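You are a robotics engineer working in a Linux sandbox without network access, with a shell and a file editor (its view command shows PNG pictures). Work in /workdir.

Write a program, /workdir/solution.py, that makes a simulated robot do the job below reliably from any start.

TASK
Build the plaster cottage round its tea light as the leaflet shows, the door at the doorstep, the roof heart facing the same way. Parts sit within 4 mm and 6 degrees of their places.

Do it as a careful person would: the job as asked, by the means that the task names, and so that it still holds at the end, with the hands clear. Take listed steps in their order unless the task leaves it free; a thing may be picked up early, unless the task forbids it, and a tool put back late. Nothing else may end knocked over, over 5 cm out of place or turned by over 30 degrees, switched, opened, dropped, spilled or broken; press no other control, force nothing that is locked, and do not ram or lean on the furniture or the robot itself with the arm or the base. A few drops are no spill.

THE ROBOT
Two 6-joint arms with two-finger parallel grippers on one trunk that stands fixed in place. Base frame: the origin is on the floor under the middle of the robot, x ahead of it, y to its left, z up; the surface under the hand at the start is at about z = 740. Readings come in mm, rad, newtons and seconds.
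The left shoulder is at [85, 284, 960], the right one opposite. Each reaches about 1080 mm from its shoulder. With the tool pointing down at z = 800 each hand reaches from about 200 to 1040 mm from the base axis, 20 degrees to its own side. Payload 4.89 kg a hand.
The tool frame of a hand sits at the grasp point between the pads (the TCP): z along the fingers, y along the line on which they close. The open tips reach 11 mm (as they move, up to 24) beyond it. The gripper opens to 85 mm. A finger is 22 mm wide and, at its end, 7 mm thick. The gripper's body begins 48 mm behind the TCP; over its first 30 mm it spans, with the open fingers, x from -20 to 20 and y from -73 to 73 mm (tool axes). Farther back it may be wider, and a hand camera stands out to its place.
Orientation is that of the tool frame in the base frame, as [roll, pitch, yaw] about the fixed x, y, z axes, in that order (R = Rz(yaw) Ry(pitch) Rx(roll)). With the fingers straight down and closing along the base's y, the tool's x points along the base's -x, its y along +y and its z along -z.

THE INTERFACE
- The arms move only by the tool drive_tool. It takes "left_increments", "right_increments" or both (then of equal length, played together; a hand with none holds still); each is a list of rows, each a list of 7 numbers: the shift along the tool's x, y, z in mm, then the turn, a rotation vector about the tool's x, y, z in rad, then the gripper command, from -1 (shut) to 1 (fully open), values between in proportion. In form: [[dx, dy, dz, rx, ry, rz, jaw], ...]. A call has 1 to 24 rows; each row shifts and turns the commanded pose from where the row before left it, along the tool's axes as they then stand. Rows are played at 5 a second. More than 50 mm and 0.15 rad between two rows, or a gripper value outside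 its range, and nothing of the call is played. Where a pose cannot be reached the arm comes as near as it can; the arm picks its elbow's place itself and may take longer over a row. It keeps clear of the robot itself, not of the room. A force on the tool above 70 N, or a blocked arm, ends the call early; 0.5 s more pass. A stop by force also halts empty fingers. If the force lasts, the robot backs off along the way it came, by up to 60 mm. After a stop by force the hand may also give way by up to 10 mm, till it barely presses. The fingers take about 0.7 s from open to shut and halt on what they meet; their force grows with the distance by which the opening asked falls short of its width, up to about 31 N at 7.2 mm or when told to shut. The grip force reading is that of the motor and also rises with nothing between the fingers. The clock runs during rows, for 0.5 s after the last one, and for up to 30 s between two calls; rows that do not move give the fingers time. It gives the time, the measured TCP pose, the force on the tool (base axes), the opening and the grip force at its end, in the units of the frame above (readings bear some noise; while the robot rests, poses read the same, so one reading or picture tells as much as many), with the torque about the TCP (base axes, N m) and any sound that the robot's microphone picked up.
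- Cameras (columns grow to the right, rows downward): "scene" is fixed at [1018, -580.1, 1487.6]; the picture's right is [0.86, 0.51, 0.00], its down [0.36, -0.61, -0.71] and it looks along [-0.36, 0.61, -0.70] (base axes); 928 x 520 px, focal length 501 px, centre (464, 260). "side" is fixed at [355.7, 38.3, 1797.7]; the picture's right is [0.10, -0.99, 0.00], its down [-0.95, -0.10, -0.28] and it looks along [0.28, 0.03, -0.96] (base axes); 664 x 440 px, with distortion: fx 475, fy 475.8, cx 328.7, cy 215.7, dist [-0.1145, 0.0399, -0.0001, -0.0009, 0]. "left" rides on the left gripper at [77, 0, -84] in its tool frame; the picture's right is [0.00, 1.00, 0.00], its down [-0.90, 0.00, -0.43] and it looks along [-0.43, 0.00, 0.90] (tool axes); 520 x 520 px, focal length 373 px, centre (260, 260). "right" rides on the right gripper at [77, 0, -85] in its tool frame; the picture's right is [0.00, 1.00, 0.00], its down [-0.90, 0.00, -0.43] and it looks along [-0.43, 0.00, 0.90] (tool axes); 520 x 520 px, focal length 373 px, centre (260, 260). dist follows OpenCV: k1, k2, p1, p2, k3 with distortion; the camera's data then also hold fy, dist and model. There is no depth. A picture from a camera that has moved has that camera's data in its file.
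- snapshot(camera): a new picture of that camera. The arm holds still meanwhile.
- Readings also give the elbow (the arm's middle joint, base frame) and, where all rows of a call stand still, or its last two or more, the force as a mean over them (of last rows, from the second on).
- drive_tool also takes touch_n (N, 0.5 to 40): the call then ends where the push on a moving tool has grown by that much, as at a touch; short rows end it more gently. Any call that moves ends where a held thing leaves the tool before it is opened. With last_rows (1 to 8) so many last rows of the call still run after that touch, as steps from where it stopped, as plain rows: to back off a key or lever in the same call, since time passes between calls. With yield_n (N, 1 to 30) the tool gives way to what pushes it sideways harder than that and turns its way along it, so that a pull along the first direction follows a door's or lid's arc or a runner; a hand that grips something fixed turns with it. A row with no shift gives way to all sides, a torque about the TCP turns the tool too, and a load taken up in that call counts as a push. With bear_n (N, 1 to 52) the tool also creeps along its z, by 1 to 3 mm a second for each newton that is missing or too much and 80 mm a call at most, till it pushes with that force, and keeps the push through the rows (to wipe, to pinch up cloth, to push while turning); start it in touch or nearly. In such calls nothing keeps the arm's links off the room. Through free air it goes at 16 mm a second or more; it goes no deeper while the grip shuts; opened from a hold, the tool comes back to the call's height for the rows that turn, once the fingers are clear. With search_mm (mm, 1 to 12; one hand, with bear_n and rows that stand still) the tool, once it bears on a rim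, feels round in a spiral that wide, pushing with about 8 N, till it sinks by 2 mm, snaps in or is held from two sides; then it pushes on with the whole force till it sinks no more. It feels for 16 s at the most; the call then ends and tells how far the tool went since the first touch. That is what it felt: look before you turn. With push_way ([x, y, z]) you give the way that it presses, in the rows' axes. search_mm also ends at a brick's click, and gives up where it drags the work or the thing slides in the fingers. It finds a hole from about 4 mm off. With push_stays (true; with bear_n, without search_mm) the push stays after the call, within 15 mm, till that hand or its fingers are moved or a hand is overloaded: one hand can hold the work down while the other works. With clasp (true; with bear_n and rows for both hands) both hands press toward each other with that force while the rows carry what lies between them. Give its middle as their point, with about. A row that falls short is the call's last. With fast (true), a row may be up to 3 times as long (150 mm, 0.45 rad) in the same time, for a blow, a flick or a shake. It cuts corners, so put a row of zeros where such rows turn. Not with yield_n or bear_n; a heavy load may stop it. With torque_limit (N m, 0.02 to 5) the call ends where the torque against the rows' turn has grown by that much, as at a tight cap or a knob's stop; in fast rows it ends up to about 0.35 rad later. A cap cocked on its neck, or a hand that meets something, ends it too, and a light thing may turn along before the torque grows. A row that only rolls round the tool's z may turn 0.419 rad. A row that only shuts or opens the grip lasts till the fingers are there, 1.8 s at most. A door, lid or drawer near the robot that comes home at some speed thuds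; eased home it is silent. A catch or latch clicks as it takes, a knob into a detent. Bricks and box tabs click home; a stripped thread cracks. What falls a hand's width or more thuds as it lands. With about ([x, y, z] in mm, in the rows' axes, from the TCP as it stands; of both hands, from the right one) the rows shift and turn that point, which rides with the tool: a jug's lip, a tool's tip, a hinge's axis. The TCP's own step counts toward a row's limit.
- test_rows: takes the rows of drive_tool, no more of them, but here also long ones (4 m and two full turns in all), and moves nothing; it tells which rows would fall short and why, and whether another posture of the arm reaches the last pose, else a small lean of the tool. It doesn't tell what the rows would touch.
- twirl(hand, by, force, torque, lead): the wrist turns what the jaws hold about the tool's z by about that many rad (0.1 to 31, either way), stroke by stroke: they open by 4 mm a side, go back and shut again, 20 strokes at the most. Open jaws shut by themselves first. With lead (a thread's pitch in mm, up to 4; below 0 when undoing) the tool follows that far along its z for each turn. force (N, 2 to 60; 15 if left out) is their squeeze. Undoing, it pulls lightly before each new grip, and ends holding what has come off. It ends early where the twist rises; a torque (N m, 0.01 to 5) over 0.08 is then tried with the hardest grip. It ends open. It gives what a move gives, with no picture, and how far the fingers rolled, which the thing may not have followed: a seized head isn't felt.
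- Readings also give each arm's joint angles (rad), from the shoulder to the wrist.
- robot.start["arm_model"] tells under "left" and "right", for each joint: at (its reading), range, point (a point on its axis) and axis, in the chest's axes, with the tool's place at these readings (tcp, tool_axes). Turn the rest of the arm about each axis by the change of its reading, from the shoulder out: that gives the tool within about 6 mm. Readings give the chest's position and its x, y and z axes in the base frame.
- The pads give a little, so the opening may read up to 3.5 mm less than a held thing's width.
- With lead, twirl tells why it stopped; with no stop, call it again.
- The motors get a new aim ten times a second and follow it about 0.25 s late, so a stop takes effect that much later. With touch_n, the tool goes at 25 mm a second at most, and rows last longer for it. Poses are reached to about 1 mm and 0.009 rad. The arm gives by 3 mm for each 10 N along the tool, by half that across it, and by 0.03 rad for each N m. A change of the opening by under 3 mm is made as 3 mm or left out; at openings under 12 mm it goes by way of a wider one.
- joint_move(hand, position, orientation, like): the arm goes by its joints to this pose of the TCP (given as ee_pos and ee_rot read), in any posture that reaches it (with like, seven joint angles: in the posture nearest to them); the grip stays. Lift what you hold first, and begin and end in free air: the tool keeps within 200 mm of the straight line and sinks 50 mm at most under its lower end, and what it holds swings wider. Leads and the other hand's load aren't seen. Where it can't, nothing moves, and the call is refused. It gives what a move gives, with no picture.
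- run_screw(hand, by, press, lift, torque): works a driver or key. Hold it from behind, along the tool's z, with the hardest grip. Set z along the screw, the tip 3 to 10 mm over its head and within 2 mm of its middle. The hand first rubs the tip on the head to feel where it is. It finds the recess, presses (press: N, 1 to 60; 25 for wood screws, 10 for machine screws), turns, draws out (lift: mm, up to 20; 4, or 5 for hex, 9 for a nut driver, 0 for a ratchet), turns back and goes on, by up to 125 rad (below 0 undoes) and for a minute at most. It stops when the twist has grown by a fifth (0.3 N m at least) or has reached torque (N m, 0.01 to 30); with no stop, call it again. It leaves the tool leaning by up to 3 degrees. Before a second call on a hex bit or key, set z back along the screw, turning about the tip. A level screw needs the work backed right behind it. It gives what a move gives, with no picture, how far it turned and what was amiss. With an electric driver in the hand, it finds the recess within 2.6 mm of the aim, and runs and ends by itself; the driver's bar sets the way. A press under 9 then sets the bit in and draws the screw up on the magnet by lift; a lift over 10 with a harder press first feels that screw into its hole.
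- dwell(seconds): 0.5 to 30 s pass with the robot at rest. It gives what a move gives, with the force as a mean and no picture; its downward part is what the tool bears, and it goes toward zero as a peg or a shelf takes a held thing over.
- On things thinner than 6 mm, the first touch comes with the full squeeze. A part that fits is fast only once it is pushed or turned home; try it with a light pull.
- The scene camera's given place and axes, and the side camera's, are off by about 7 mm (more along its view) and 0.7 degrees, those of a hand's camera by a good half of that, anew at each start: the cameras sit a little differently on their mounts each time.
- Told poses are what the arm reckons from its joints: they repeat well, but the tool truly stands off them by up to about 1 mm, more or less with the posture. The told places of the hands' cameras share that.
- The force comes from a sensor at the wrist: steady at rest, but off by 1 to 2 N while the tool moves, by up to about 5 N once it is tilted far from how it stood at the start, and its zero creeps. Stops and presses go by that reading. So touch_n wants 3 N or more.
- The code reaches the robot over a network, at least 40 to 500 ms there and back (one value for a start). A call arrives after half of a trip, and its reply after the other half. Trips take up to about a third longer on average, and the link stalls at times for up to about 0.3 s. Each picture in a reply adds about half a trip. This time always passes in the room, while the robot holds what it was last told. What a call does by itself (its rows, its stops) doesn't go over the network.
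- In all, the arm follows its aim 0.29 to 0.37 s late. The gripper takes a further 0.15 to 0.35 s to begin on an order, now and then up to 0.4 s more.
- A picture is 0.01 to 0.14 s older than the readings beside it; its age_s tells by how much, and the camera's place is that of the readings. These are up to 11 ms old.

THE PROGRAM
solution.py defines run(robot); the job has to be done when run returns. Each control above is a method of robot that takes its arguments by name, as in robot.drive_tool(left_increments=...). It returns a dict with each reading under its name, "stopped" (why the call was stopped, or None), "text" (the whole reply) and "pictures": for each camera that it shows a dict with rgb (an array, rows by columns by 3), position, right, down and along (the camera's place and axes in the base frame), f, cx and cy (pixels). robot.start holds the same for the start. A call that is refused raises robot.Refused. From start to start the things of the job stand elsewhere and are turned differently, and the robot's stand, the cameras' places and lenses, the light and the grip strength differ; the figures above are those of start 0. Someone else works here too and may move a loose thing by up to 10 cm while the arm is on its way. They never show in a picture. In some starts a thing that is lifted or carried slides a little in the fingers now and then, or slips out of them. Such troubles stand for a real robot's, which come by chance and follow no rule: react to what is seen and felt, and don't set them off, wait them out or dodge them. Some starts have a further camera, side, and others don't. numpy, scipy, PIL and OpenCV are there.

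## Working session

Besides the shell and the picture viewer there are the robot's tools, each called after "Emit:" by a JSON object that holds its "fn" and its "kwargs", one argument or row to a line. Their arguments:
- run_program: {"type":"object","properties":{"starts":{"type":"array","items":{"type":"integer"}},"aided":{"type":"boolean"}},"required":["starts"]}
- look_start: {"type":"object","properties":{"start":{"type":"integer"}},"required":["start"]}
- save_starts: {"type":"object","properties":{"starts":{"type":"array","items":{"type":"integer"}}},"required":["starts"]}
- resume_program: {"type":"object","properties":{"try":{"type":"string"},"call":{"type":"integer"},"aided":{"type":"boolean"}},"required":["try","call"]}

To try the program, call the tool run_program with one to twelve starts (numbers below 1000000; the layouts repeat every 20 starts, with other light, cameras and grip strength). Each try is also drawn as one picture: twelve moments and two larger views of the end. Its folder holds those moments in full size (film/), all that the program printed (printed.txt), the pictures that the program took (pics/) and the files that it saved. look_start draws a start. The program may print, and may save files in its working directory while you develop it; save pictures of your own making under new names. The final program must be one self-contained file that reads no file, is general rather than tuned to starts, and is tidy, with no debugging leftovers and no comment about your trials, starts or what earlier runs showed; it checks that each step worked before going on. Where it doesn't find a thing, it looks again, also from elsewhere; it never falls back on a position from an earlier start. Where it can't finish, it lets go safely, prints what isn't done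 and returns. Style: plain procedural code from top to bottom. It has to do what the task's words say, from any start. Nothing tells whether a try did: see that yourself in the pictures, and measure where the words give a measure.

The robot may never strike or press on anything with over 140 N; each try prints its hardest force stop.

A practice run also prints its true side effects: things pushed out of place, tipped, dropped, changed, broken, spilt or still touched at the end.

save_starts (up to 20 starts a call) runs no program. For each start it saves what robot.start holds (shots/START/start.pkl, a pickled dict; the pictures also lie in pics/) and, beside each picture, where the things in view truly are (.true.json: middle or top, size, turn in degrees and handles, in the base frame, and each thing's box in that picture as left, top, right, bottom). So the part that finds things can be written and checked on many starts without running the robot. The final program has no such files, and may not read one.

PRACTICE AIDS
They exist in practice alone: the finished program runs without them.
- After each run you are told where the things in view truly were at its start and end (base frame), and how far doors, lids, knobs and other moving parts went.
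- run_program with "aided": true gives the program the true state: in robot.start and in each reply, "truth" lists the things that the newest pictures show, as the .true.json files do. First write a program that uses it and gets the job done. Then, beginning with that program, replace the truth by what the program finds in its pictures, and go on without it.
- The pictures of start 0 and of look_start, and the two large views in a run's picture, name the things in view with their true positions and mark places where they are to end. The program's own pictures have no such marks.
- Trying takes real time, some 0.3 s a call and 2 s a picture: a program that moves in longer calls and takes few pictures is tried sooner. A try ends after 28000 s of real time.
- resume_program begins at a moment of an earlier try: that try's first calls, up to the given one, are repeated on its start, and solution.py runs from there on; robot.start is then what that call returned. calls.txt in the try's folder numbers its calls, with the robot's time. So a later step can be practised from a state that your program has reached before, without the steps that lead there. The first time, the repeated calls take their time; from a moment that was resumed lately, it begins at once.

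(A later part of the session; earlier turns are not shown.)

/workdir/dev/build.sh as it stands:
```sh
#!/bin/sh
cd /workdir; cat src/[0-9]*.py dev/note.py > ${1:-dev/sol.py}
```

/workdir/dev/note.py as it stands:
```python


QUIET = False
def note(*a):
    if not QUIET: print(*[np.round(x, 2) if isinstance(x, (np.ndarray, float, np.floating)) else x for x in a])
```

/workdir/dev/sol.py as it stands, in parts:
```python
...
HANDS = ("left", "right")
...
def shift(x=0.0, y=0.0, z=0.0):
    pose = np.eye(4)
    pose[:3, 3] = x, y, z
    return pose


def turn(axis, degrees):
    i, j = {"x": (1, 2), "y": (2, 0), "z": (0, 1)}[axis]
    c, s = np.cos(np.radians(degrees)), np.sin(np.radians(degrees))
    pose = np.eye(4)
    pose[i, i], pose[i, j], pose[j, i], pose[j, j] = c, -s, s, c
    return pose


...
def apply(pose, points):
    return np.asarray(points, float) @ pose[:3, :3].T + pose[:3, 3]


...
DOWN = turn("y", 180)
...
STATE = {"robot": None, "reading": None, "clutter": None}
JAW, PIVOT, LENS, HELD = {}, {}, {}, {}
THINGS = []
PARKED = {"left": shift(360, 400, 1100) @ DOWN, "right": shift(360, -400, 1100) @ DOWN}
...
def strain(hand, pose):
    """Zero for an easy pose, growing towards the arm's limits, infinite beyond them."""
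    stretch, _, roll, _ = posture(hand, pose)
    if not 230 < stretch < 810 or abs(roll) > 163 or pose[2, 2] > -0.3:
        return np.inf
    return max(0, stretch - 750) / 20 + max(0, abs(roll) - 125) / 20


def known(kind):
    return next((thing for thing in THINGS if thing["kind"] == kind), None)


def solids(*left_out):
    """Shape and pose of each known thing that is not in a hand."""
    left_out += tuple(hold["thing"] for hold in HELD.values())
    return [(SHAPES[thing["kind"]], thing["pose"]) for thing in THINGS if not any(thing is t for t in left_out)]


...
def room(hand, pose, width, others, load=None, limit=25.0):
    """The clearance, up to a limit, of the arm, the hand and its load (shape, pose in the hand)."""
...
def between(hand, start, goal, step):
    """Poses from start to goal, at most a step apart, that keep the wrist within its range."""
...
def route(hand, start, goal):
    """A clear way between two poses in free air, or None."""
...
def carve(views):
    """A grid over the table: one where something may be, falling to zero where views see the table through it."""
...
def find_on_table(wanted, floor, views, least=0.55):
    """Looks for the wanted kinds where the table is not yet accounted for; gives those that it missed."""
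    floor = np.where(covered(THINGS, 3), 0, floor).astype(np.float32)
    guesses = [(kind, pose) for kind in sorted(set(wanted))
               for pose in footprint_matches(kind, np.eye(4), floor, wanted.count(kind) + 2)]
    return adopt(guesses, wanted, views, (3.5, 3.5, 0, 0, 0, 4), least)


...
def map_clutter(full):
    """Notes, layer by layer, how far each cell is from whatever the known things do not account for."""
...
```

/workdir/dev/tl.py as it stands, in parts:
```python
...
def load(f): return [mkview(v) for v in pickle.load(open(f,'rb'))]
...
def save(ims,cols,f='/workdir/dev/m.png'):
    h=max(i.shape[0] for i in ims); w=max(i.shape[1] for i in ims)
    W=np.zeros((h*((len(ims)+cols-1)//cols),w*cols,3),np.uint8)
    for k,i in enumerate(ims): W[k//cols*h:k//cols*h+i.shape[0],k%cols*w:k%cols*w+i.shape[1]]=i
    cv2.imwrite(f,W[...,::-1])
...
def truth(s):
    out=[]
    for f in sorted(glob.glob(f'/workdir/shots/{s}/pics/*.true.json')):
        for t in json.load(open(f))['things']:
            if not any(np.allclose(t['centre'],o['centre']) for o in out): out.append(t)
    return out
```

```bash
cd /workdir; cat src/7_handle.py; cat dev/v.py dev/h1.py dev/tl.py dev/p1.py dev/f3.py; ls runs runs/008_start7
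```

```text
# ---------------------------------------------------------------- picking and placing

NUDGES = [(0, 0), (0, 0), (0, 0.9), (0, -0.9), (0.9, 0), (-0.9, 0), (1, 1), (-1, -1), (1, -1), (-1, 1),
          (0, 1.8), (0, -1.8), (1.8, 0), (-1.8, 0)]


def holds(hand):
    """Whether the fingers are still held apart by the part."""
    return hand in HELD and abs(reading(hand, "gripper_width") - HELD[hand]["grasp"]["width"] + 0.5) < 3.5


def held_pose(hand):
    return tool_pose(hand) @ HELD[hand]["pose"]


def steer(hand, goal, points):
    """Moves to a pose and corrects until points that ride with the tool are above their places."""
    for _ in range(4):
        if not move(hand, goal, 6, touch_n=6):
            return False
        error = np.abs(apply(tool_pose(hand), points) - apply(goal, points))[:, :2].max()
        note("steer", error)  #DEV
        if error < 0.45:
            break
    return True


def lift(hand, height):
    return move(hand, shift(z=height) @ tool_pose(hand), 8)


def measure_held(hand, view, wide=True):
    """Finds how the part sits in the fingers; tells whether it was seen there."""
    hold = HELD[hand]
    seen, support = fit(SHAPES[hold["thing"]["kind"]], view["tool"] @ hold["pose"] @ inverse(hold["bias"]),
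                        (3, 0.5, 3, 0.5, 4, 0.7), [view], solids(), view["tool"] @ shift(z=12), wide)
    note("held", support, untwist(inverse(view["tool"]) @ seen @ hold["bias"] @ inverse(hold["pose"])))  #DEV
    if support > 0.5:
        hold["pose"] = inverse(view["tool"]) @ seen @ hold["bias"]
    return support > 0.5


def measure_cottage(views, others):
    """Finds the base with all that is built on it; tells whether it was seen near where it was."""
    base = known("base")
    pieces = [base] + [thing for thing in THINGS if thing.get("step")]
    whole = joined([(SHAPES[thing["kind"]], inverse(base["pose"]) @ thing["pose"]) for thing in pieces])
    pose, support = fit(whole, base["pose"], (2, 2, 1, 0, 0, 1), views, solids(*pieces) + others)
    note("cottage", support, untwist(inverse(base["pose"]) @ pose), pose[2, 3])  #DEV
    if support > 0.5:
        change = pose @ inverse(base["pose"])
        for thing in pieces:
            thing["pose"] = change @ thing["pose"]
    return support > 0.5


def let_go(hand):
    """Opens the fingers a little, draws the hand up and opens it fully."""
    hold = HELD.pop(hand)
    hold["thing"]["pose"] = tool_pose(hand) @ hold["pose"]
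    set_jaw(hand, hold["grasp"]["width"] + RELEASE)
    lift(hand, LOOK)
    set_jaw(hand, 85)


def pick(thing, grasp):
    """Looks at a part, grips it and lifts it; tells whether it is in the hand."""
    hand, shape = grasp["hand"], SHAPES[thing["kind"]]
    thing["pose"] = grasp["source"]
    if not travel(hand, shift(z=LOOK) @ thing["pose"] @ grasp["pose"]):
        return False
    pose, support = fit(shape, thing["pose"], (3, 3, 0, 0, 0, 3), [take_view(hand)], solids(thing))
    note("pick", thing["kind"], hand, support, untwist(inverse(thing["pose"]) @ pose))  #DEV
    if support < 0.6:
        return False
    thing["pose"], goal = pose, pose @ grasp["pose"]
    JAW[hand] = grasp["width"] + OPENING
    drive(hand, [shift(z=LOOK - 10) @ goal] * 4)
    if not steer(hand, goal, [(0, 0, 15)]):
        lift(hand, LOOK)
        set_jaw(hand, 85)
        return False
    set_jaw(hand, 0)
    HELD[hand] = {"thing": thing, "grasp": grasp, "pose": inverse(tool_pose(hand)) @ pose, "bias": np.eye(4)}
    note("gripped", reading(hand, "gripper_width"), reading(hand, "force"))  #DEV
    if holds(hand):
        measure_held(hand, take_view(hand))
        lift(hand, 35)
    if not holds(hand):
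        let_go(hand)
    return hand in HELD


def lower(hand, seat):
    """Lowers the held part until it meets something; gives how far it then is above its seat."""
    height = np.inf
    for touch in (4, 7):
        move(hand, shift(z=seat[2, 3] - 4 - held_pose(hand)[2, 3]) @ tool_pose(hand), 1.5, touch_n=touch)
        height = held_pose(hand)[2, 3] - seat[2, 3]
        note("lowered", height, reading(hand, "force"), reading(hand, "torque"), untwist(inverse(seat) @ held_pose(hand)))  #DEV
        if height < 2 or height > 5:
            break
    return height


def insert(hand, step):
    """Brings the held part over its seat and eases it home; tells whether it got there."""
    hold = HELD[hand]
    shape, likeness = SHAPES[step["kind"]], hold["grasp"]["likeness"]
    foot = shape["corners"][shape["corners"][:, 2] < 1]

    def tool_at(height, nudge=(0, 0)):
        return shift(z=height) @ seat_of(step) @ shift(*nudge) @ likeness @ inverse(hold["pose"])

    def measure():
        view = take_view(hand)
        return (holds(hand) and measure_held(hand, view)
                and measure_cottage([view], [(shape, held_pose(hand))]))

    if not (travel(hand, tool_at(step["entries"][0] + 18)) and measure()):
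        return False
    for entry, next_entry in zip(step["entries"], step["entries"][1:] + (None,)):
        for nudge in NUDGES:
            steer(hand, tool_at(entry + 4, nudge), apply(hold["pose"], foot))
            if not measure():
                return False
            steer(hand, tool_at(entry + 3, nudge), apply(hold["pose"], foot))
            if next_entry is None:
                if lower(hand, seat_of(step)) < 2:
                    return True
            elif move(hand, tool_at(entry - 12, nudge), 1.5, touch_n=4):
                break
            lift(hand, seat_of(step)[2, 3] + entry + 4 - held_pose(hand)[2, 3])
        else:
            return False
    return False


def inspect(hand, thing, step):
    """Looks whether a part that was let go sits in its place, from more sides if need be."""
    shape, views = SHAPES[thing["kind"]], [take_view(hand)]
    for sigma in ((1.5, 1.5, 0, 0, 0, 2), (3, 3, 3, 4, 4, 4)):
        if measure_cottage(views, [(shape, thing["pose"])]):
            seat = seat_of(step)
            pose, support = fit(shape, seat, sigma, views, solids(thing), seat @ shift(*shape["middle"]))
            distance, angle = apart(seat @ shift(*shape["middle"]), pose @ shift(*shape["middle"]))
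            note("inspect", step["name"], support, untwist(inverse(seat) @ pose))  #DEV
            if support > 0.6 and distance < 3 and angle < 4:
                thing.update(pose=pose, step=step)
                return True
        views = views_of(hand, apply(thing["pose"], shape["middle"]), 3, 120)
    return False


def attempt(step):
    """One try at a step: takes a fitting part to its seat and checks it there."""
    plans = [(plan_grip(thing, thing["pose"], seat_of(step)), thing)
             for thing in THINGS if thing["kind"] == step["kind"] and not thing.get("step")]
    plans = [plan for plan in plans if plan[0]]
    if not plans:
        return False
    grasp, thing = min(plans, key=lambda plan: plan[0]["cost"])
    hand = grasp["hand"]
    if not pick(thing, grasp):
        return False
    if not insert(hand, step):
        raise SystemError("insert failed")
    let_go(hand)
    return inspect(hand, thing, step)


def run(robot):
    wake(robot)
    for hand in HANDS:
        move(hand, shift(z=TABLE + 360 - tool_pose(hand)[2, 3]) @ tool_pose(hand), 40)
    views = overview(0)
    calibrate_cameras(views)
    take_stock(views)
    for step in STEPS:
        note("=====", step["name"], STATE["reading"]["time"])  #DEV
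        for variant in range(1, 3):
            if attempt(step):
                break
            take_stock(overview(variant))
        else:
            print("Not done:", step["name"])
            break
    for hand in HANDS:
        travel(hand, PARKED[hand])
"""v.py run_start n n n : overlays of fits on views"""
import sys,pickle,glob,numpy as np,cv2
d=sorted(glob.glob(f'/workdir/runs/*{sys.argv[1]}'))[-1]
V,F=pickle.load(open(d+'/views.pkl','rb'))
ns=[]
for a in sys.argv[2:]:
    ns+= list(range(int(a.split('-')[0]),int(a.split('-')[1])+1)) if '-' in a else [int(a)]
S=780 if len(ns)<=4 else 520 if len(ns)<=12 else 390
ims=[]
for n in ns:
    im=cv2.resize(V[n]['image'],(S,S),interpolation=cv2.INTER_CUBIC); s=S/520; t=str(n)
    last={f[1]:f for f in F if f[0]==n}
    for k,f in enumerate(last.values()):
        for q in f[5]: cv2.circle(im,tuple(np.rint(((q+.5)*s-.5)*8).astype(int)),7,[(255,0,0),(0,0,255),(255,160,0)][k%3],-1,cv2.LINE_AA,3)
        t+=f' {f[1]} {f[2]:.2f}'
    cv2.putText(im,t,(4,16),0,0.5,(255,255,0),1); ims.append(im)
cols=min(len(ims),2 if len(ns)<=4 else 3 if len(ns)<=9 else 4 if len(ns)<=12 else 5)
W=np.zeros((S*((len(ims)+cols-1)//cols),S*cols,3),np.uint8)
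for k,i in enumerate(ims): W[k//cols*S:k//cols*S+S,k%cols*S:k%cols*S+S]=i
cv2.imwrite('/workdir/dev/m.png',W[...,::-1])
from tl import *
V,F=pickle.load(open(sorted(glob.glob(f'/workdir/runs/*{sys.argv[1]}'))[-1]+'/views.pkl','rb'))
for f in F:
    v=V[f[0]]
    if f[1] in sys.argv[2:]:
        T=inverse(v['tool'])@f[4]
        up=f[4][:3,2]
        e=Rotation.from_matrix((T@turn('x',180))[:3,:3]).as_euler('zyx',degrees=True)
        print(f[0],f[1],round(f[2],2),'in tool',T[:3,3],'rz ry rx',e,'world up',np.degrees(up[:2]),'z',f[4][2,3].round(2), v['width'])
import sys,pickle,numpy as np,cv2,time
sys.path.insert(0,'/workdir/dev')
import sol
from sol import *
np.set_printoptions(precision=2,suppress=True,linewidth=200)
def P(pos,rot):
    T=shift(*pos); T[:3,:3]=Rotation.from_euler('xyz',rot).as_matrix(); return T
def mkview(v):
    p=v['pic']; h=v['hand']; R=np.array([p['right'],p['down'],p['along']]).T
    C=shift(*p['position']); C[:3,:3]=Rotation.from_matrix(R).as_matrix()
    if 'r' in v: tools={k:P(v['r'][k+'_ee_pos'],v['r'][k+'_ee_rot']) for k in HANDS}; w=v['r'][h+'_gripper_width']
    else: tools={h:P(v['pos'],v['rot'])}; w=v['width']
    return dict(hand=h,camera=C,f=p['f'],centre=np.array([p['cx']-.5,p['cy']-.5]),image=p['rgb'].astype(np.float32),tool=tools[h],tools=tools,width=w,tag=v['tag'])
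def load(f): return [mkview(v) for v in pickle.load(open(f,'rb'))]
def usecal():
    C=pickle.load(open('/workdir/dev/cal3.pkl','rb'))
    for h in HANDS: MOUNT[h]=twist(np.r_[C[h][:3],np.degrees(C[h][3:6])])
def show(view,items,others=(),size=640,half=None,allpts=False):
    """items: list of (shape,pose)"""
    pts=[]
    for sh,T in items:
        idx,w=visible_edges(sh,T,view,[o for o in others if o[1] is not T])
        pts.append((project(view,apply(inverse(camera_pose(view))@T,sh['points'][idx])),w))
    if half==0 or not len(pts) or not len(pts[0][0]): c=np.array([260,260.]); half=260
    else:
        lo,hi=pts[0][0].min(0),pts[0][0].max(0); c=(lo+hi)/2; half=half or (hi-lo).max()/2+12
    s=size/2/half
    im=cv2.warpAffine(view['image'].astype(np.uint8),np.array([[s,0,size/2-c[0]*s],[0,s,size/2-c[1]*s]]),(size,size),flags=cv2.INTER_CUBIC)
    for p,w in pts:
        for q,k in zip((p-c)*s+size/2,w): cv2.circle(im,tuple(np.rint(q*8).astype(int)),10,(255,0,0) if k==1 else (0,0,255),-1,cv2.LINE_AA,3)
    return im
def text(im,t): cv2.putText(im,t,(4,16),0,0.5,(255,255,0),1); return im
def save(ims,cols,f='/workdir/dev/m.png'):
    h=max(i.shape[0] for i in ims); w=max(i.shape[1] for i in ims)
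    W=np.zeros((h*((len(ims)+cols-1)//cols),w*cols,3),np.uint8)
    for k,i in enumerate(ims): W[k//cols*h:k//cols*h+i.shape[0],k%cols*w:k%cols*w+i.shape[1]]=i
    cv2.imwrite(f,W[...,::-1])
def at(x,y,yaw,z=740): return shift(x,y,z)@turn('z',yaw)
import glob,json
def survey(s):
    f=glob.glob(f'/workdir/runs/00[67]_start{s}/views.pkl')[0]
    vs=pickle.load(open(f,'rb'))
    for v in vs: v['image']=v['image'].astype(np.float32)
    return vs
def truth(s):
    out=[]
    for f in sorted(glob.glob(f'/workdir/shots/{s}/pics/*.true.json')):
        for t in json.load(open(f))['things']:
            if not any(np.allclose(t['centre'],o['centre']) for o in out): out.append(t)
    return out
from tl import *
def setup(s):
    th,cl,m=pickle.load(open(f'/workdir/dev/found{s}.pkl','rb'))
    THINGS[:]=th; cl=cl.copy(); cl[:,:45,:120]=600; STATE['clutter']=cl
    st=pickle.load(open(f'/workdir/shots/{s}/start.pkl','rb'))
    for h in HANDS: PIVOT[h]=np.add(st['chest position'],st['arm_model'][h]['point'][0]); JAW[h]=85
if __name__=='__main__':
  for s in map(int,sys.argv[1:]):
    setup(s); out=[]; t=time.time()
    for step in STEPS:
        goal=seat_of(step)
        plans=[(plan_grip(th,th['pose'],goal),th) for th in THINGS if th['kind']==step['kind'] and not th.get('step')]
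        ok=[p for p in plans if p[0]]
        if not ok: out.append(step['kind']+' NONE'); th=plans[0][1]
        else:
            p,th=min(ok,key=lambda p:p[0]['cost'])
            l=[np.degrees(np.arccos(-(T@p['pose'])[2,2])) for T in (p['source'],goal@p['likeness'])]
            out.append(f"{p['hand'][0]}{p['cost']:.1f}({l[0]:.0f},{l[1]:.0f})")
        th['pose']=goal; th['step']=step
    print(s,round(time.time()-t),' '.join(out),flush=True)
from tl import *
NAMES={'cottage base':'base','battery tea light':'light','cottage heart wall':'heart wall','cottage door wall':'door wall','cottage side wall':'side wall','cottage roof slab':'slab','cottage ridge beam':'beam','cottage chimney':'chimney','cottage roof heart':'heart','wall rack':'rack','pink mould half':'mould','blue mould half':'mould','cottage leaflet':'leaflet'}
def compare(s):
    out=[]
    tr=truth(s)
    for th in THINGS:
        c=apply(th['pose'],SHAPES[th['kind']]['middle']); yaw=np.degrees(np.arctan2(th['pose'][1,0],th['pose'][0,0]))
        cand=[t for t in tr if NAMES.get(t['name'])==th['kind']]
        t=min(cand,key=lambda t:np.hypot(*(c-t['centre'])[:2])) if cand else None
        if t is None or np.hypot(*(c-t['centre'])[:2])>150: out.append(f"{th['kind']}?({c[0]:.0f},{c[1]:.0f}) {th['support']:.2f}"); continue
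        p=TURNS.get(th['kind'],180); dy=(yaw-t['yaw']-(90 if th['kind']=='leaflet' else 0)+p/2)%p-p/2
        out.append(f"{th['kind']} {np.hypot(*(c-t['centre'])[:2]):.0f}/{dy:.0f} {th['support']:.2f}")
    return ', '.join(out)
if __name__=='__main__':
  for s in map(int,sys.argv[1:]):
    vs=survey(s); t=time.time(); THINGS.clear()
    for h in HANDS: MOUNT[h]=np.eye(4)
    full=carve(vs)
    find_on_table(['leaflet']*2,full[0],vs,0.3)
    find_on_table(['base'],full[0],vs,0.3)
    for h in HANDS: calibrate(h,vs)
    THINGS.clear(); full=carve(vs)
    m=find_on_table(['leaflet']*2,full[0],vs,0.3)
    m+=find_on_table(['base','rack'],full[0],vs)
    m+=find_in_rack(['door wall','heart wall','side wall','side wall'],vs)
    m+=find_on_table(['slab','slab','mould','mould','beam','light','heart','chimney'],full[0],vs)
    map_clutter(full)
    pickle.dump((THINGS,sol.STATE['clutter'],dict(MOUNT)),open(f'/workdir/dev/found{s}.pkl','wb'))
    print(s,round(time.time()-t,1),m,compare(s))
runs:
002_start7
003_start7
004_start7
005_start7
006_start0
006_start1
006_start2
006_start3
006_start4
006_start5
006_start6
006_start7
006_start8
006_start9
007_start10
007_start11
007_start12
007_start13
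007_start14
007_start15
007_start16
007_start17
007_start18
007_start19
008_start7
009_start7
010_start7
011_start7
012_start7
013_start0
013_start1
013_start13
013_start18
013_start3
013_start7
014_start7
015_start7

runs/008_start7:
calls.txt
film
film.png
log.txt
pics
printed.txt
solution.py
views.pkl
```

View /workdir/start0/pics/000_scene.png

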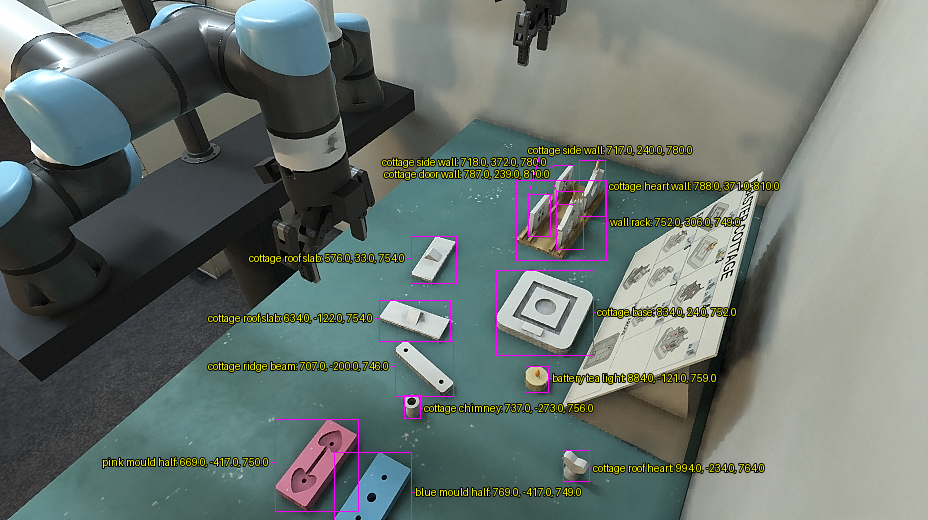

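```bash
cd /workdir; head -90 runs/008_start7/log.txt | cut -c1-220
```

```text
  view 0 right 12.1
  view 1 right 18.2
  view 2 right 24.4
  view 3 right 28.9
  view 4 right 34.0
  view 5 right 38.3
  view 6 left 48.6
  view 7 left 53.3
  view 8 left 59.1
  view 9 left 64.4
  view 10 left 70.2
  view 11 left 76.1
calibrate left 4 [-6.26  1.76 -5.47 -0.21 -0.12 -0.17 -0.43  0.25 -1.11] 0.15
  view 12 left 88.7
  view 13 left 93.5
  view 14 left 99.0
  view 15 left 103.8
calibrate left 8 [-5.65  2.39 -5.46 -0.14 -0.18 -0.18 -0.15  0.02 -0.02] 0.16
calibrate right 3 [ 0.51  0.03 -8.76 -0.41 -0.12  0.29 -1.46  1.28  0.03] 0.22
no way right [542.28  94.58 900.  ]
no way right [542.28  94.58 900.  ]
no way right [542.28  94.58 900.  ]
no way right [542.28  94.58 900.  ]
calibrate right 3 [ 0.76 -0.33 -9.15 -0.44 -0.15  0.27 -0.26 -0.05 -0.  ] 0.24
stock [('leaflet', 928.0, 132.0, 0.79), ('leaflet', 934.0, -574.0, 0.72), ('base', 541.0, 93.0, 0.92), ('rack', 611.0, 318.0, 0.76), ('side wall', 566.0, 377.0, 0.97), ('side wall', 588.0, 247.0, 0.95), ('door wall', 657
===== tea light 110.2
  view 16 right 130.8
pick light right 0.98 [-2.43  0.79  0.    0.    0.   -0.04]
steer 0.39
gripped 38.0 [-0.8  0.3  0.2]
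  view 17 right 138.8
held 0.81 [-0.17  1.37  0.73 -0.21 -1.13  0.  ]
  view 18 right 147.2
held 0.93 [-0.9   0.32 -0.56  0.17  2.79 -0.07]
cottage 0.99 [ 0.44 -2.09  0.63  0.    0.   -0.13] 740.63
steer 0.41
  view 19 right 149.3
held 0.97 [-0.01  0.04 -0.1   0.09  0.16 -0.04]
cottage 0.96 [-0.1  -0.26  0.03  0.    0.    0.01] 740.66
steer 0.69
steer 0.28
stopped right stopped in row 11 (right hand): the force on the tool changed by as much as was asked; the commanded pose now lies on the row's line, as far along as the tool got [535.9  89.6 785.3] [-0.5  0.6  0.2]
lowered 0.3 [-0.5  0.6  0.2] [-0.06 -0.19 -0.02] [ -0.43  -0.14   0.3    0.43  -0.26 120.16]
  view 20 right 162.6
cottage 0.99 [ 0.07  0.4  -0.05  0.    0.   -0.01] 740.61
inspect tea light 0.94 [-0.   -0.96  0.    0.    0.    0.01]
===== door wall 162.6
  view 21 left 176.6
pick door wall left 0.98 [0.15 0.04 0.   0.   0.   0.11]
steer 0.61
steer 0.11
gripped 10.0 [ 0.4 -0.2  0. ]
  view 22 left 186.4
held 0.98 [ 0.2  -0.14 -0.54 -0.1   0.1   0.31]
  view 23 left 193.0
held 0.95 [ 0.02  0.08  0.18 -0.12 -0.07 -0.26]
cottage 0.97 [-0.18  1.96 -0.77  0.    0.    0.13] 739.84
steer 0.81
steer 0.24
  view 24 left 196.6
held 0.94 [ 0.02  0.02 -0.13 -0.01  0.39  0.05]
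cottage 0.98 [-0.09  0.03  0.09  0.    0.   -0.15] 739.93
steer 0.3
stopped left stopped in row 6 (left hand): the force on the tool changed by as much as was asked; the commanded pose now lies on the row's line, as far along as the tool got [496.2  93.4 845.4] [ 0.6 -0.1  0.1]
lowered 7.36 [ 0.6 -0.1  0.1] [0.07 0.03 0.01] [ -0.04   0.03   7.36  -0.16  -0.01 179.79]
steer 0.48
steer 0.47
steer 0.68
steer 0.2
  view 25 left 207.2
held 0.96 [-0.15  0.13  0.64  0.01  0.27 -0.06]
cottage 0.96 [ 0.25 -0.04 -0.06  0.    0.   -0.02] 739.86
steer 0.48
steer 0.53
steer 0.32
stopped left stopped in row 5 (left hand): the force on the tool changed by as much as was asked; the commanded pose now lies on the row's line, as far along as the tool got [496.1  93.  845.7] [0.8 0.1 0.1]
lowered 7.09 [0.8 0.1 0.1] [ 0.09  0.   -0.04] [ -0.12   0.09   7.09   0.26   0.01 179.75]
steer 0.67
steer 0.43
  view 26 left 217.5
held 0.97 [-0.09  0.05  0.12  0.02  0.29 -0.07]
cottage 0.97 [ 0.06  0.08 -0.    0.    0.    0.1 ] 739.86
steer 0.67
steer 0.23
stopped left stopped in row 5 (left hand): the force on the tool changed by as much as was asked; the commanded pose now lies on the row's line, as far along as the tool got [497.1  93.1 845.8] [-0.4  0.6  0.6]
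lowered 7.07 [-0.4  0.6  0.6] [-0.08 -0.04  0.01] [ -0.02   1.2    7.07   0.01  -0.14 179.84]
steer 0.63
steer 0.32
  view 27 left 226.7
held 0.91 [ 0.15 -0.06 -0.27  0.08 -1.19  0.23]
```

```bash
cd /workdir; sh dev/build.sh; cat > dev/n1.py <<'E'
from tl import *
V,F=pickle.load(open('/workdir/runs/008_start7/views.pkl','rb'))
for v in V: v['image']=v['image'].astype(np.float32)
st=pickle.load(open(f'/workdir/shots/7/start.pkl','rb'))
for h in HANDS: PIVOT[h]=np.add(st['chest position'],st['arm_model'][h]['point'][0]); JAW[h]=85
views=V[:12]
full=carve(views)
find_on_table(["leaflet"] * 2, full[0], views, 0.3)
find_on_table(["base"], full[0], views, 0.3)
map_clutter(full)
print([(t['kind'],t['pose'][:3,3]) for t in THINGS])
for h in HANDS:
    print(h,'parked room',room(h,PARKED[h],85,solids()), strain(h,PARKED[h]))
hand='right'
point=apply(known("base")["pose"], (0, 0, 20))
for yaw in range(0,360,30):
    pose=shift(*point)@turn('z',yaw)@DOWN@shift(z=-140)
    print(yaw,strain(hand,pose),room(hand,pose,85,solids()), route(hand,PARKED[hand],pose) is not None)
pose=shift(*point)@turn('z',30)@DOWN@shift(z=-140)
for p in between(hand,PARKED[hand],pose,22): print(p[:3,3],room(hand,p,85,solids()),strain(hand,p))
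cl=sol.STATE['clutter']
ims=[cv2.resize(np.dstack([np.clip(cl[k]*3,0,255).astype(np.uint8)]*3)[::-1,::-1].copy(),None,fx=1,fy=1) for k in (0,5,10,12,14,16,17)]
save(ims,4)
E
OMP_NUM_THREADS=1 python3 dev/n1.py
```

```text
[('leaflet', array([ 933.44, -570.97,  740.  ])), ('leaflet', array([929.59, 134.7 , 740.  ])), ('base', array([540.72,  92.55, 740.  ]))]
left parked room 25.0 0.0
right parked room -41.6 0.0
0 0.0 25.0 False
30 0.0 25.0 False
60 0.0 25.0 False
90 0.0 25.0 False
120 0.0 25.0 False
150 0.0 25.0 False
180 0.9581268530244926 25.0 False
210 inf 25.0 False
240 1.5418731469755103 25.0 False
270 0.04187314697550874 25.0 False
300 0.0 25.0 False
330 0.0 25.0 False
[ 366.95 -381.06 1092.31] -44.0 0.0
[ 373.9  -362.11 1084.62] -44.0 0.0
[ 380.85 -343.17 1076.92] -36.8186 0.0
[ 387.8  -324.22 1069.23] -24.8186 0.0
[ 394.75 -305.28 1061.54] -12.8186035 0.0
[ 401.7  -286.33 1053.85] -1.4093018 0.0
[ 408.66 -267.39 1046.15] -6.8186035 0.0
[ 415.61 -248.45 1038.46] -12.8186035 0.0
[ 422.56 -229.5  1030.77] -15.8186035 0.0
[ 429.51 -210.56 1023.08] -15.8186035 0.0
[ 436.46 -191.61 1015.38] -12.8186035 0.0
[ 443.41 -172.67 1007.69] -9.8186035 0.0
[ 450.36 -153.72 1000.  ] -3.8186035 0.0
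[ 457.31 -134.78  992.31] 2.1813965 0.0
[ 464.26 -115.84  984.62] 11.1813965 0.0
[471.21 -96.89 976.92] 17.181396 0.0
[478.16 -77.95 969.23] 25.0 0.0
[485.11 -59.   961.54] 25.0 0.0
[492.07 -40.06 953.85] 25.0 0.0
[499.02 -21.12 946.15] 25.0 0.0
[505.97  -2.17 938.46] 25.0 0.0
[512.92  16.77 930.77] 25.0 0.0
[519.87  35.72 923.08] 25.0 0.0
[526.82  54.66 915.38] 25.0 0.0
[533.77  73.61 907.69] 25.0 0.0
[540.72  92.55 900.  ] 25.0 0.0
```

View /workdir/dev/m.png

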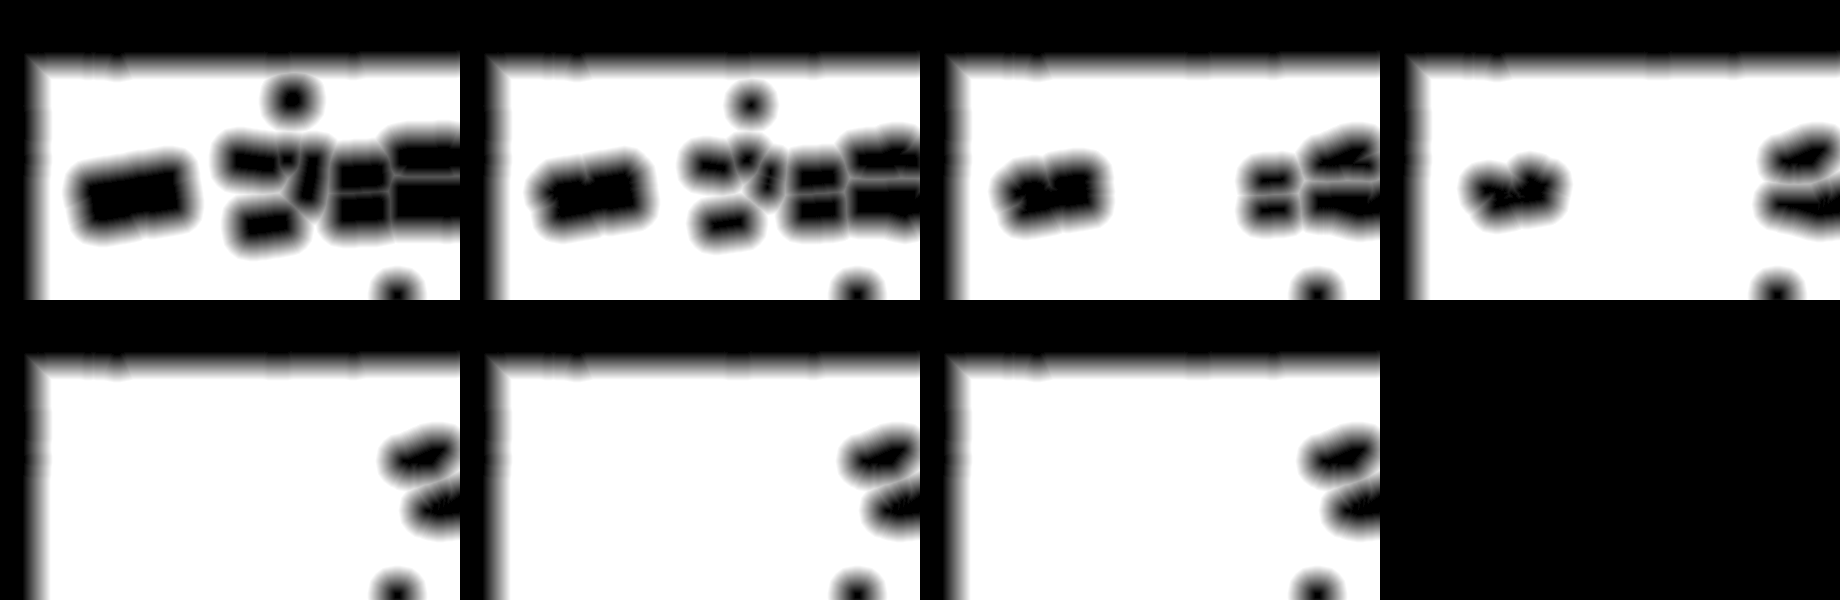

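```bash
cd /workdir; cat > dev/n2.py <<'E'
from tl import *
import collections
c=collections.defaultdict(list)
for s in range(20):
    for t in truth(s): c[t['name']].append((s,*t['centre'],*t['size']))
for k,v in c.items():
    v=np.array(v); print(k,len(v),'xy',v[:,1].min(),v[:,1].max(),v[:,2].min(),v[:,2].max(),'size',v[0,4:])
E
python3 dev/n2.py; ls dev/scenes*
```

```text
cottage base 20 xy 432.0 834.0 12.0 150.0 size [144. 156.  25.]
battery tea light 20 xy 670.0 915.0 -298.0 120.0 size [38. 38. 38.]
cottage heart wall 20 xy 585.0 798.0 352.0 472.0 size [118.  10. 125.]
cottage door wall 20 xy 532.0 826.0 233.0 347.0 size [118.  10. 125.]
cottage side wall 40 xy 472.0 757.0 216.0 495.0 size [78. 10. 64.]
cottage roof slab 40 xy 408.0 962.0 -296.0 196.0 size [ 48. 124.  28.]
cottage ridge beam 20 xy 432.0 888.0 -309.0 -68.0 size [ 28. 124.  13.]
cottage chimney 20 xy 487.0 897.0 -291.0 101.0 size [23. 23. 32.]
cottage roof heart 20 xy 628.0 1010.0 -294.0 -23.0 size [36. 22. 48.]
pink mould half 19 xy 519.0 719.0 -417.0 -317.0 size [118.  56.  20.]
blue mould half 17 xy 619.0 819.0 -417.0 -317.0 size [118.  56.  18.]
wall rack 20 xy 536.0 778.0 289.0 421.0 size [260. 110.  18.]
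cottage leaflet 8 xy 863.0 983.0 71.0 185.0 size [420. 193. 265.]
dev/scenes0.png
dev/scenes12.png
dev/scenes16.png
dev/scenes4.png
dev/scenes8.png
```

View /workdir/dev/scenes4.png

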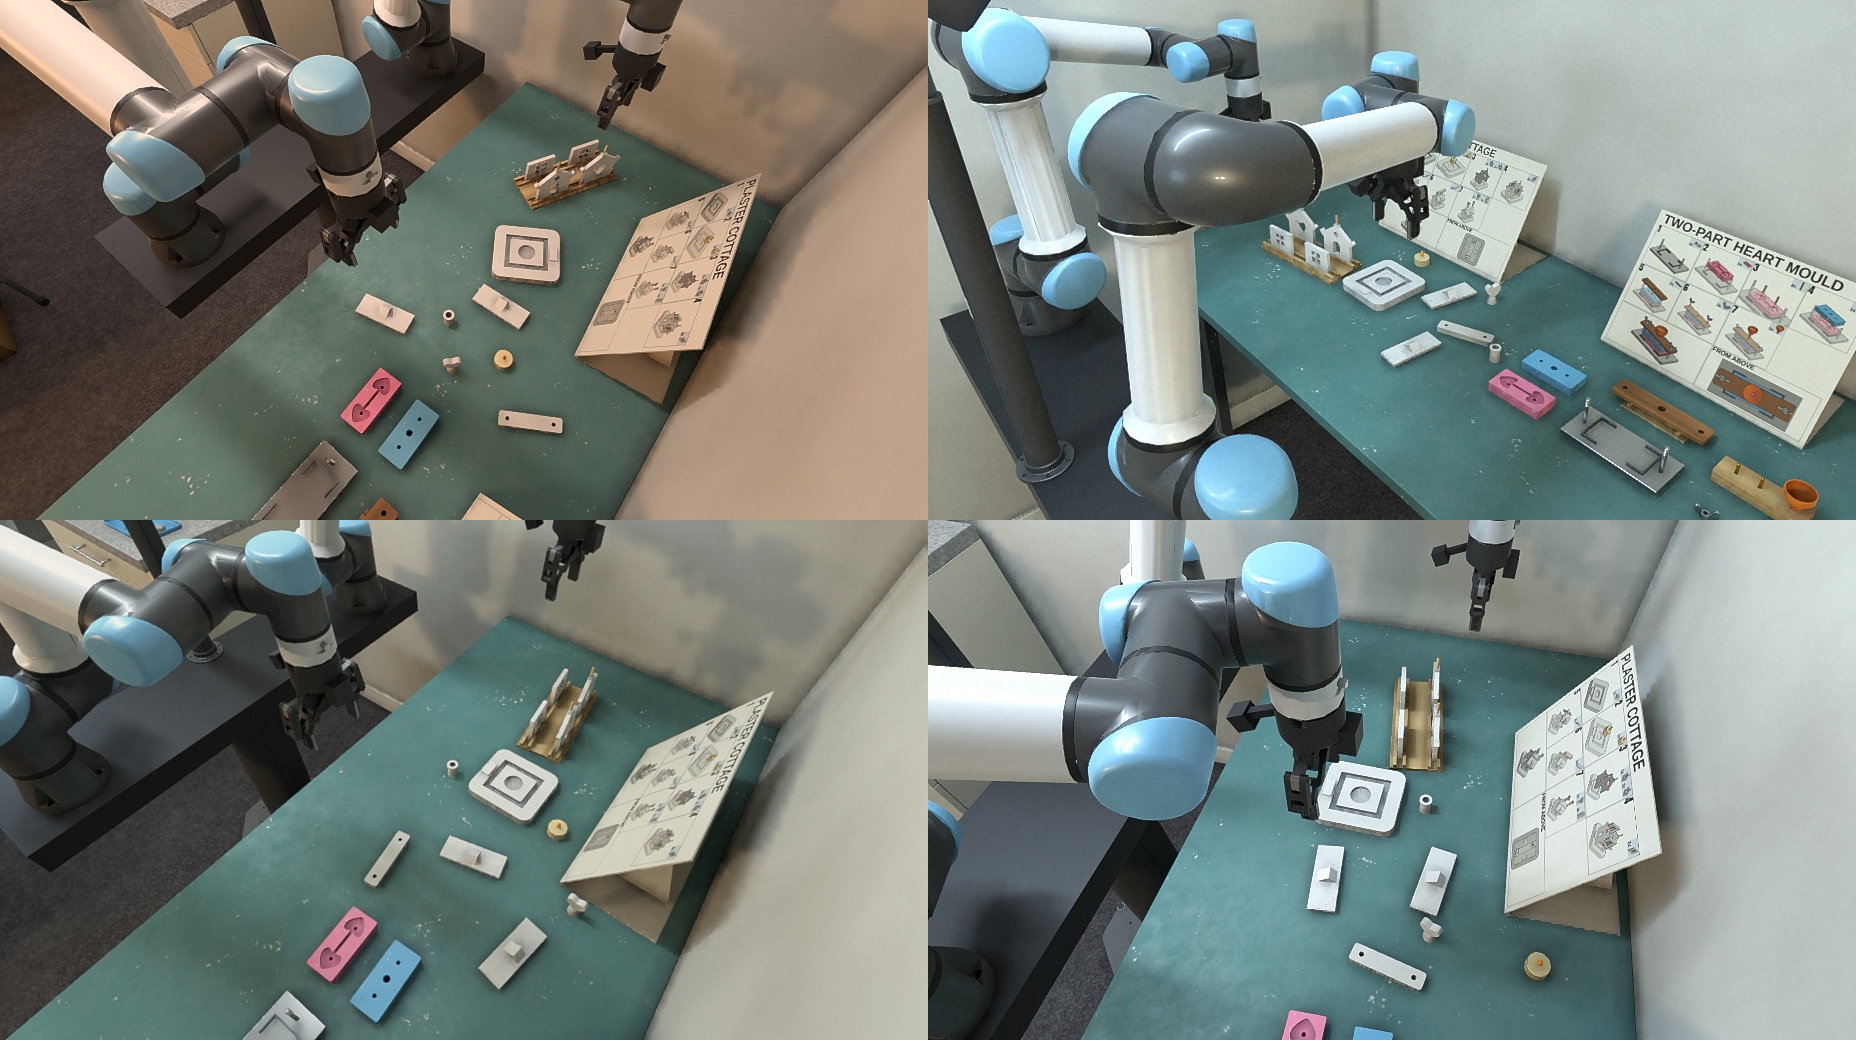

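```bash
cd /workdir; sed -n 90,260p runs/008_start7/log.txt | grep -E "lowered|=====|inspect|pick" | cut -c1-200; python3 dev/h1.py 008_start7 "door wall" | cut -c1-200; cat > dev/z.py <<'E'
"""z.py run n x0 y0 w [n x0 y0 w ...]: zoom with overlays"""
import sys,pickle,glob,numpy as np,cv2
d=sorted(glob.glob(f'/workdir/runs/*{sys.argv[1]}'))[-1]
V,F=pickle.load(open(d+'/views.pkl','rb'))
a=list(map(int,sys.argv[2:])); ims=[]; S=780
for n,x0,y0,w in zip(a[::4],a[1::4],a[2::4],a[3::4]):
    s=S/w; im=cv2.resize(V[n]['image'][y0:y0+w,x0:x0+w],(S,S),interpolation=cv2.INTER_CUBIC)
    for k,f in enumerate({f[1]:f for f in F if f[0]==n}.values()):
        for q in f[5]: cv2.circle(im,tuple(np.rint(((q-(x0,y0)+.5)*s-.5)*8).astype(int)),12,[(255,0,0),(0,0,255),(255,160,0)][k%3],-1,cv2.LINE_AA,3)
    cv2.putText(im,str(n),(4,16),0,0.5,(255,255,0),1); ims.append(im)
cols=min(2,len(ims)); W=np.zeros((S*((len(ims)+cols-1)//cols),S*cols,3),np.uint8)
for k,i in enumerate(ims): W[k//cols*S:k//cols*S+S,k%cols*S:k%cols*S+S]=i
cv2.imwrite('/workdir/dev/m.png',W[...,::-1])
E
python3 dev/z.py 008_start7 24 0 0 520 24 170 130 200
```

```text
lowered 8.77 [-0.2  0.  -0.4] [-0.02  0.    0.  ] [ -0.47  -0.96   8.77   0.29  -0.02 179.8 ]
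lowered 0.01 [-0.2  0.2  0. ] [ 0.03 -0.04 -0.01] [   0.77    0.44    0.01    0.24    0.18 -179.65]
inspect door wall 0.96 [ 0.97 -0.45 -0.    0.    0.    0.27]
===== heart wall 254.0
pick heart wall left 0.98 [-0.48 -0.36  0.    0.    0.   -0.08]
lowered 8.24 [-0.1 -0.1 -0.3] [ 0.03 -0.05  0.  ] [ -0.24   0.31   8.24  -0.08  -0.14 179.97]
lowered 8.19 [-0.7  0.1 -0.3] [-0.05 -0.12  0.01] [  0.47  -0.27   8.19  -0.16  -0.12 179.97]
lowered 7.19 [-0.6  0.  -0.1] [ 0.01 -0.09  0.01] [  0.67   1.22   7.19  -0.06  -0.26 179.88]
lowered 8.45 [-0.2 -0.3  0.2] [ 0.05 -0.04  0.03] [ -0.24  -0.94   8.45  -0.24  -0.08 179.98]
lowered 7.85 [ 0.2 -0.1  0.3] [-0.04 -0.06  0.  ] [   0.89    0.4     7.85    0.14    0.04 -179.58]
lowered 8.27 [ 0.1 -0.4  0.2] [0.05 0.02 0.  ] [ -1.09  -0.29   8.27  -0.15   0.05 179.88]
lowered 7.16 [0.  0.2 0.5] [-0.03 -0.02 -0.02] [   0.9     1.32    7.16    0.52   -0.2  -179.69]
lowered 8.07 [-0.2 -0.2  0.3] [ 0.03 -0.04  0.  ] [  -0.37   -1.88    8.07    0.16   -0.27 -179.71]
lowered 8.23 [-0.6 -0.3 -0.2] [ 0.03 -0.09  0.  ] [   0.67   -0.84    8.23    0.25    0.47 -179.72]
lowered -0.0 [ 0.3 -1.1  0. ] [ 0.12 -0.12  0.03] [ -0.96   1.29  -0.    -0.15  -0.57 179.97]
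inspect heart wall 0.95 [-0.31 -0.31 -0.    0.    0.   -0.58]
===== first side wall 398.5
pick side wall left 1.0 [ 0.22  0.22  0.    0.    0.   -0.08]
lowered -3.59 [-0.3 -0.1  0. ] [ 0.02 -0.05  0.  ] [  -0.03   -0.31   -3.59   -0.06   -0.45 -179.8 ]
inspect first side wall 0.54 [ 0.05  3.36 -0.01  0.    0.   -0.14]
inspect first side wall 0.5 [-2.25 -4.24  3.86 -0.68  1.35  1.28]
21 door wall 0.98 in tool [  1.65   1.19 156.06] rz ry rx [-0.11  0.12  0.09] world up [0. 0.] z 748.0 85.0
22 door wall 0.98 in tool [-0.27  0.22 86.06] rz ry rx [ 0.22 -0.3  -0.19] world up [-0.2 -0.1] z 748.64 10.0
23 door wall 0.95 in tool [-0.35  0.49 86.23] rz ry rx [-0.04 -0.37 -0.32] world up [-0.25  0.3 ] z 777.46 10.0
24 door wall 0.94 in tool [ 0.25  0.53 86.11] rz ry rx [ 0.02  0.01 -0.33] world up [ 0.  -0.4] z 763.17 10.0
25 door wall 0.96 in tool [ 0.5   0.64 86.74] rz ry rx [-0.03  0.28 -0.32] world up [-0.08 -0.18] z 763.79 10.0
26 door wall 0.97 in tool [ 0.85  0.65 86.86] rz ry rx [-0.1   0.58 -0.29] world up [-0.05 -0.5 ] z 763.55 10.0
27 door wall 0.91 in tool [-0.81  0.47 86.59] rz ry rx [ 0.12 -0.62 -0.22] world up [-0.08  1.19] z 763.91 10.0
28 door wall 0.97 in tool [-0.71  0.48 86.48] rz ry rx [ 0.04 -0.55 -0.2 ] world up [-0.12 -0.29] z 763.68 10.0
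29 door wall 0.96 in tool [ -1.2   0.9 157. ] rz ry rx [-179.94   -0.39   -0.01] world up [0. 0.] z 751.66 85.0
```

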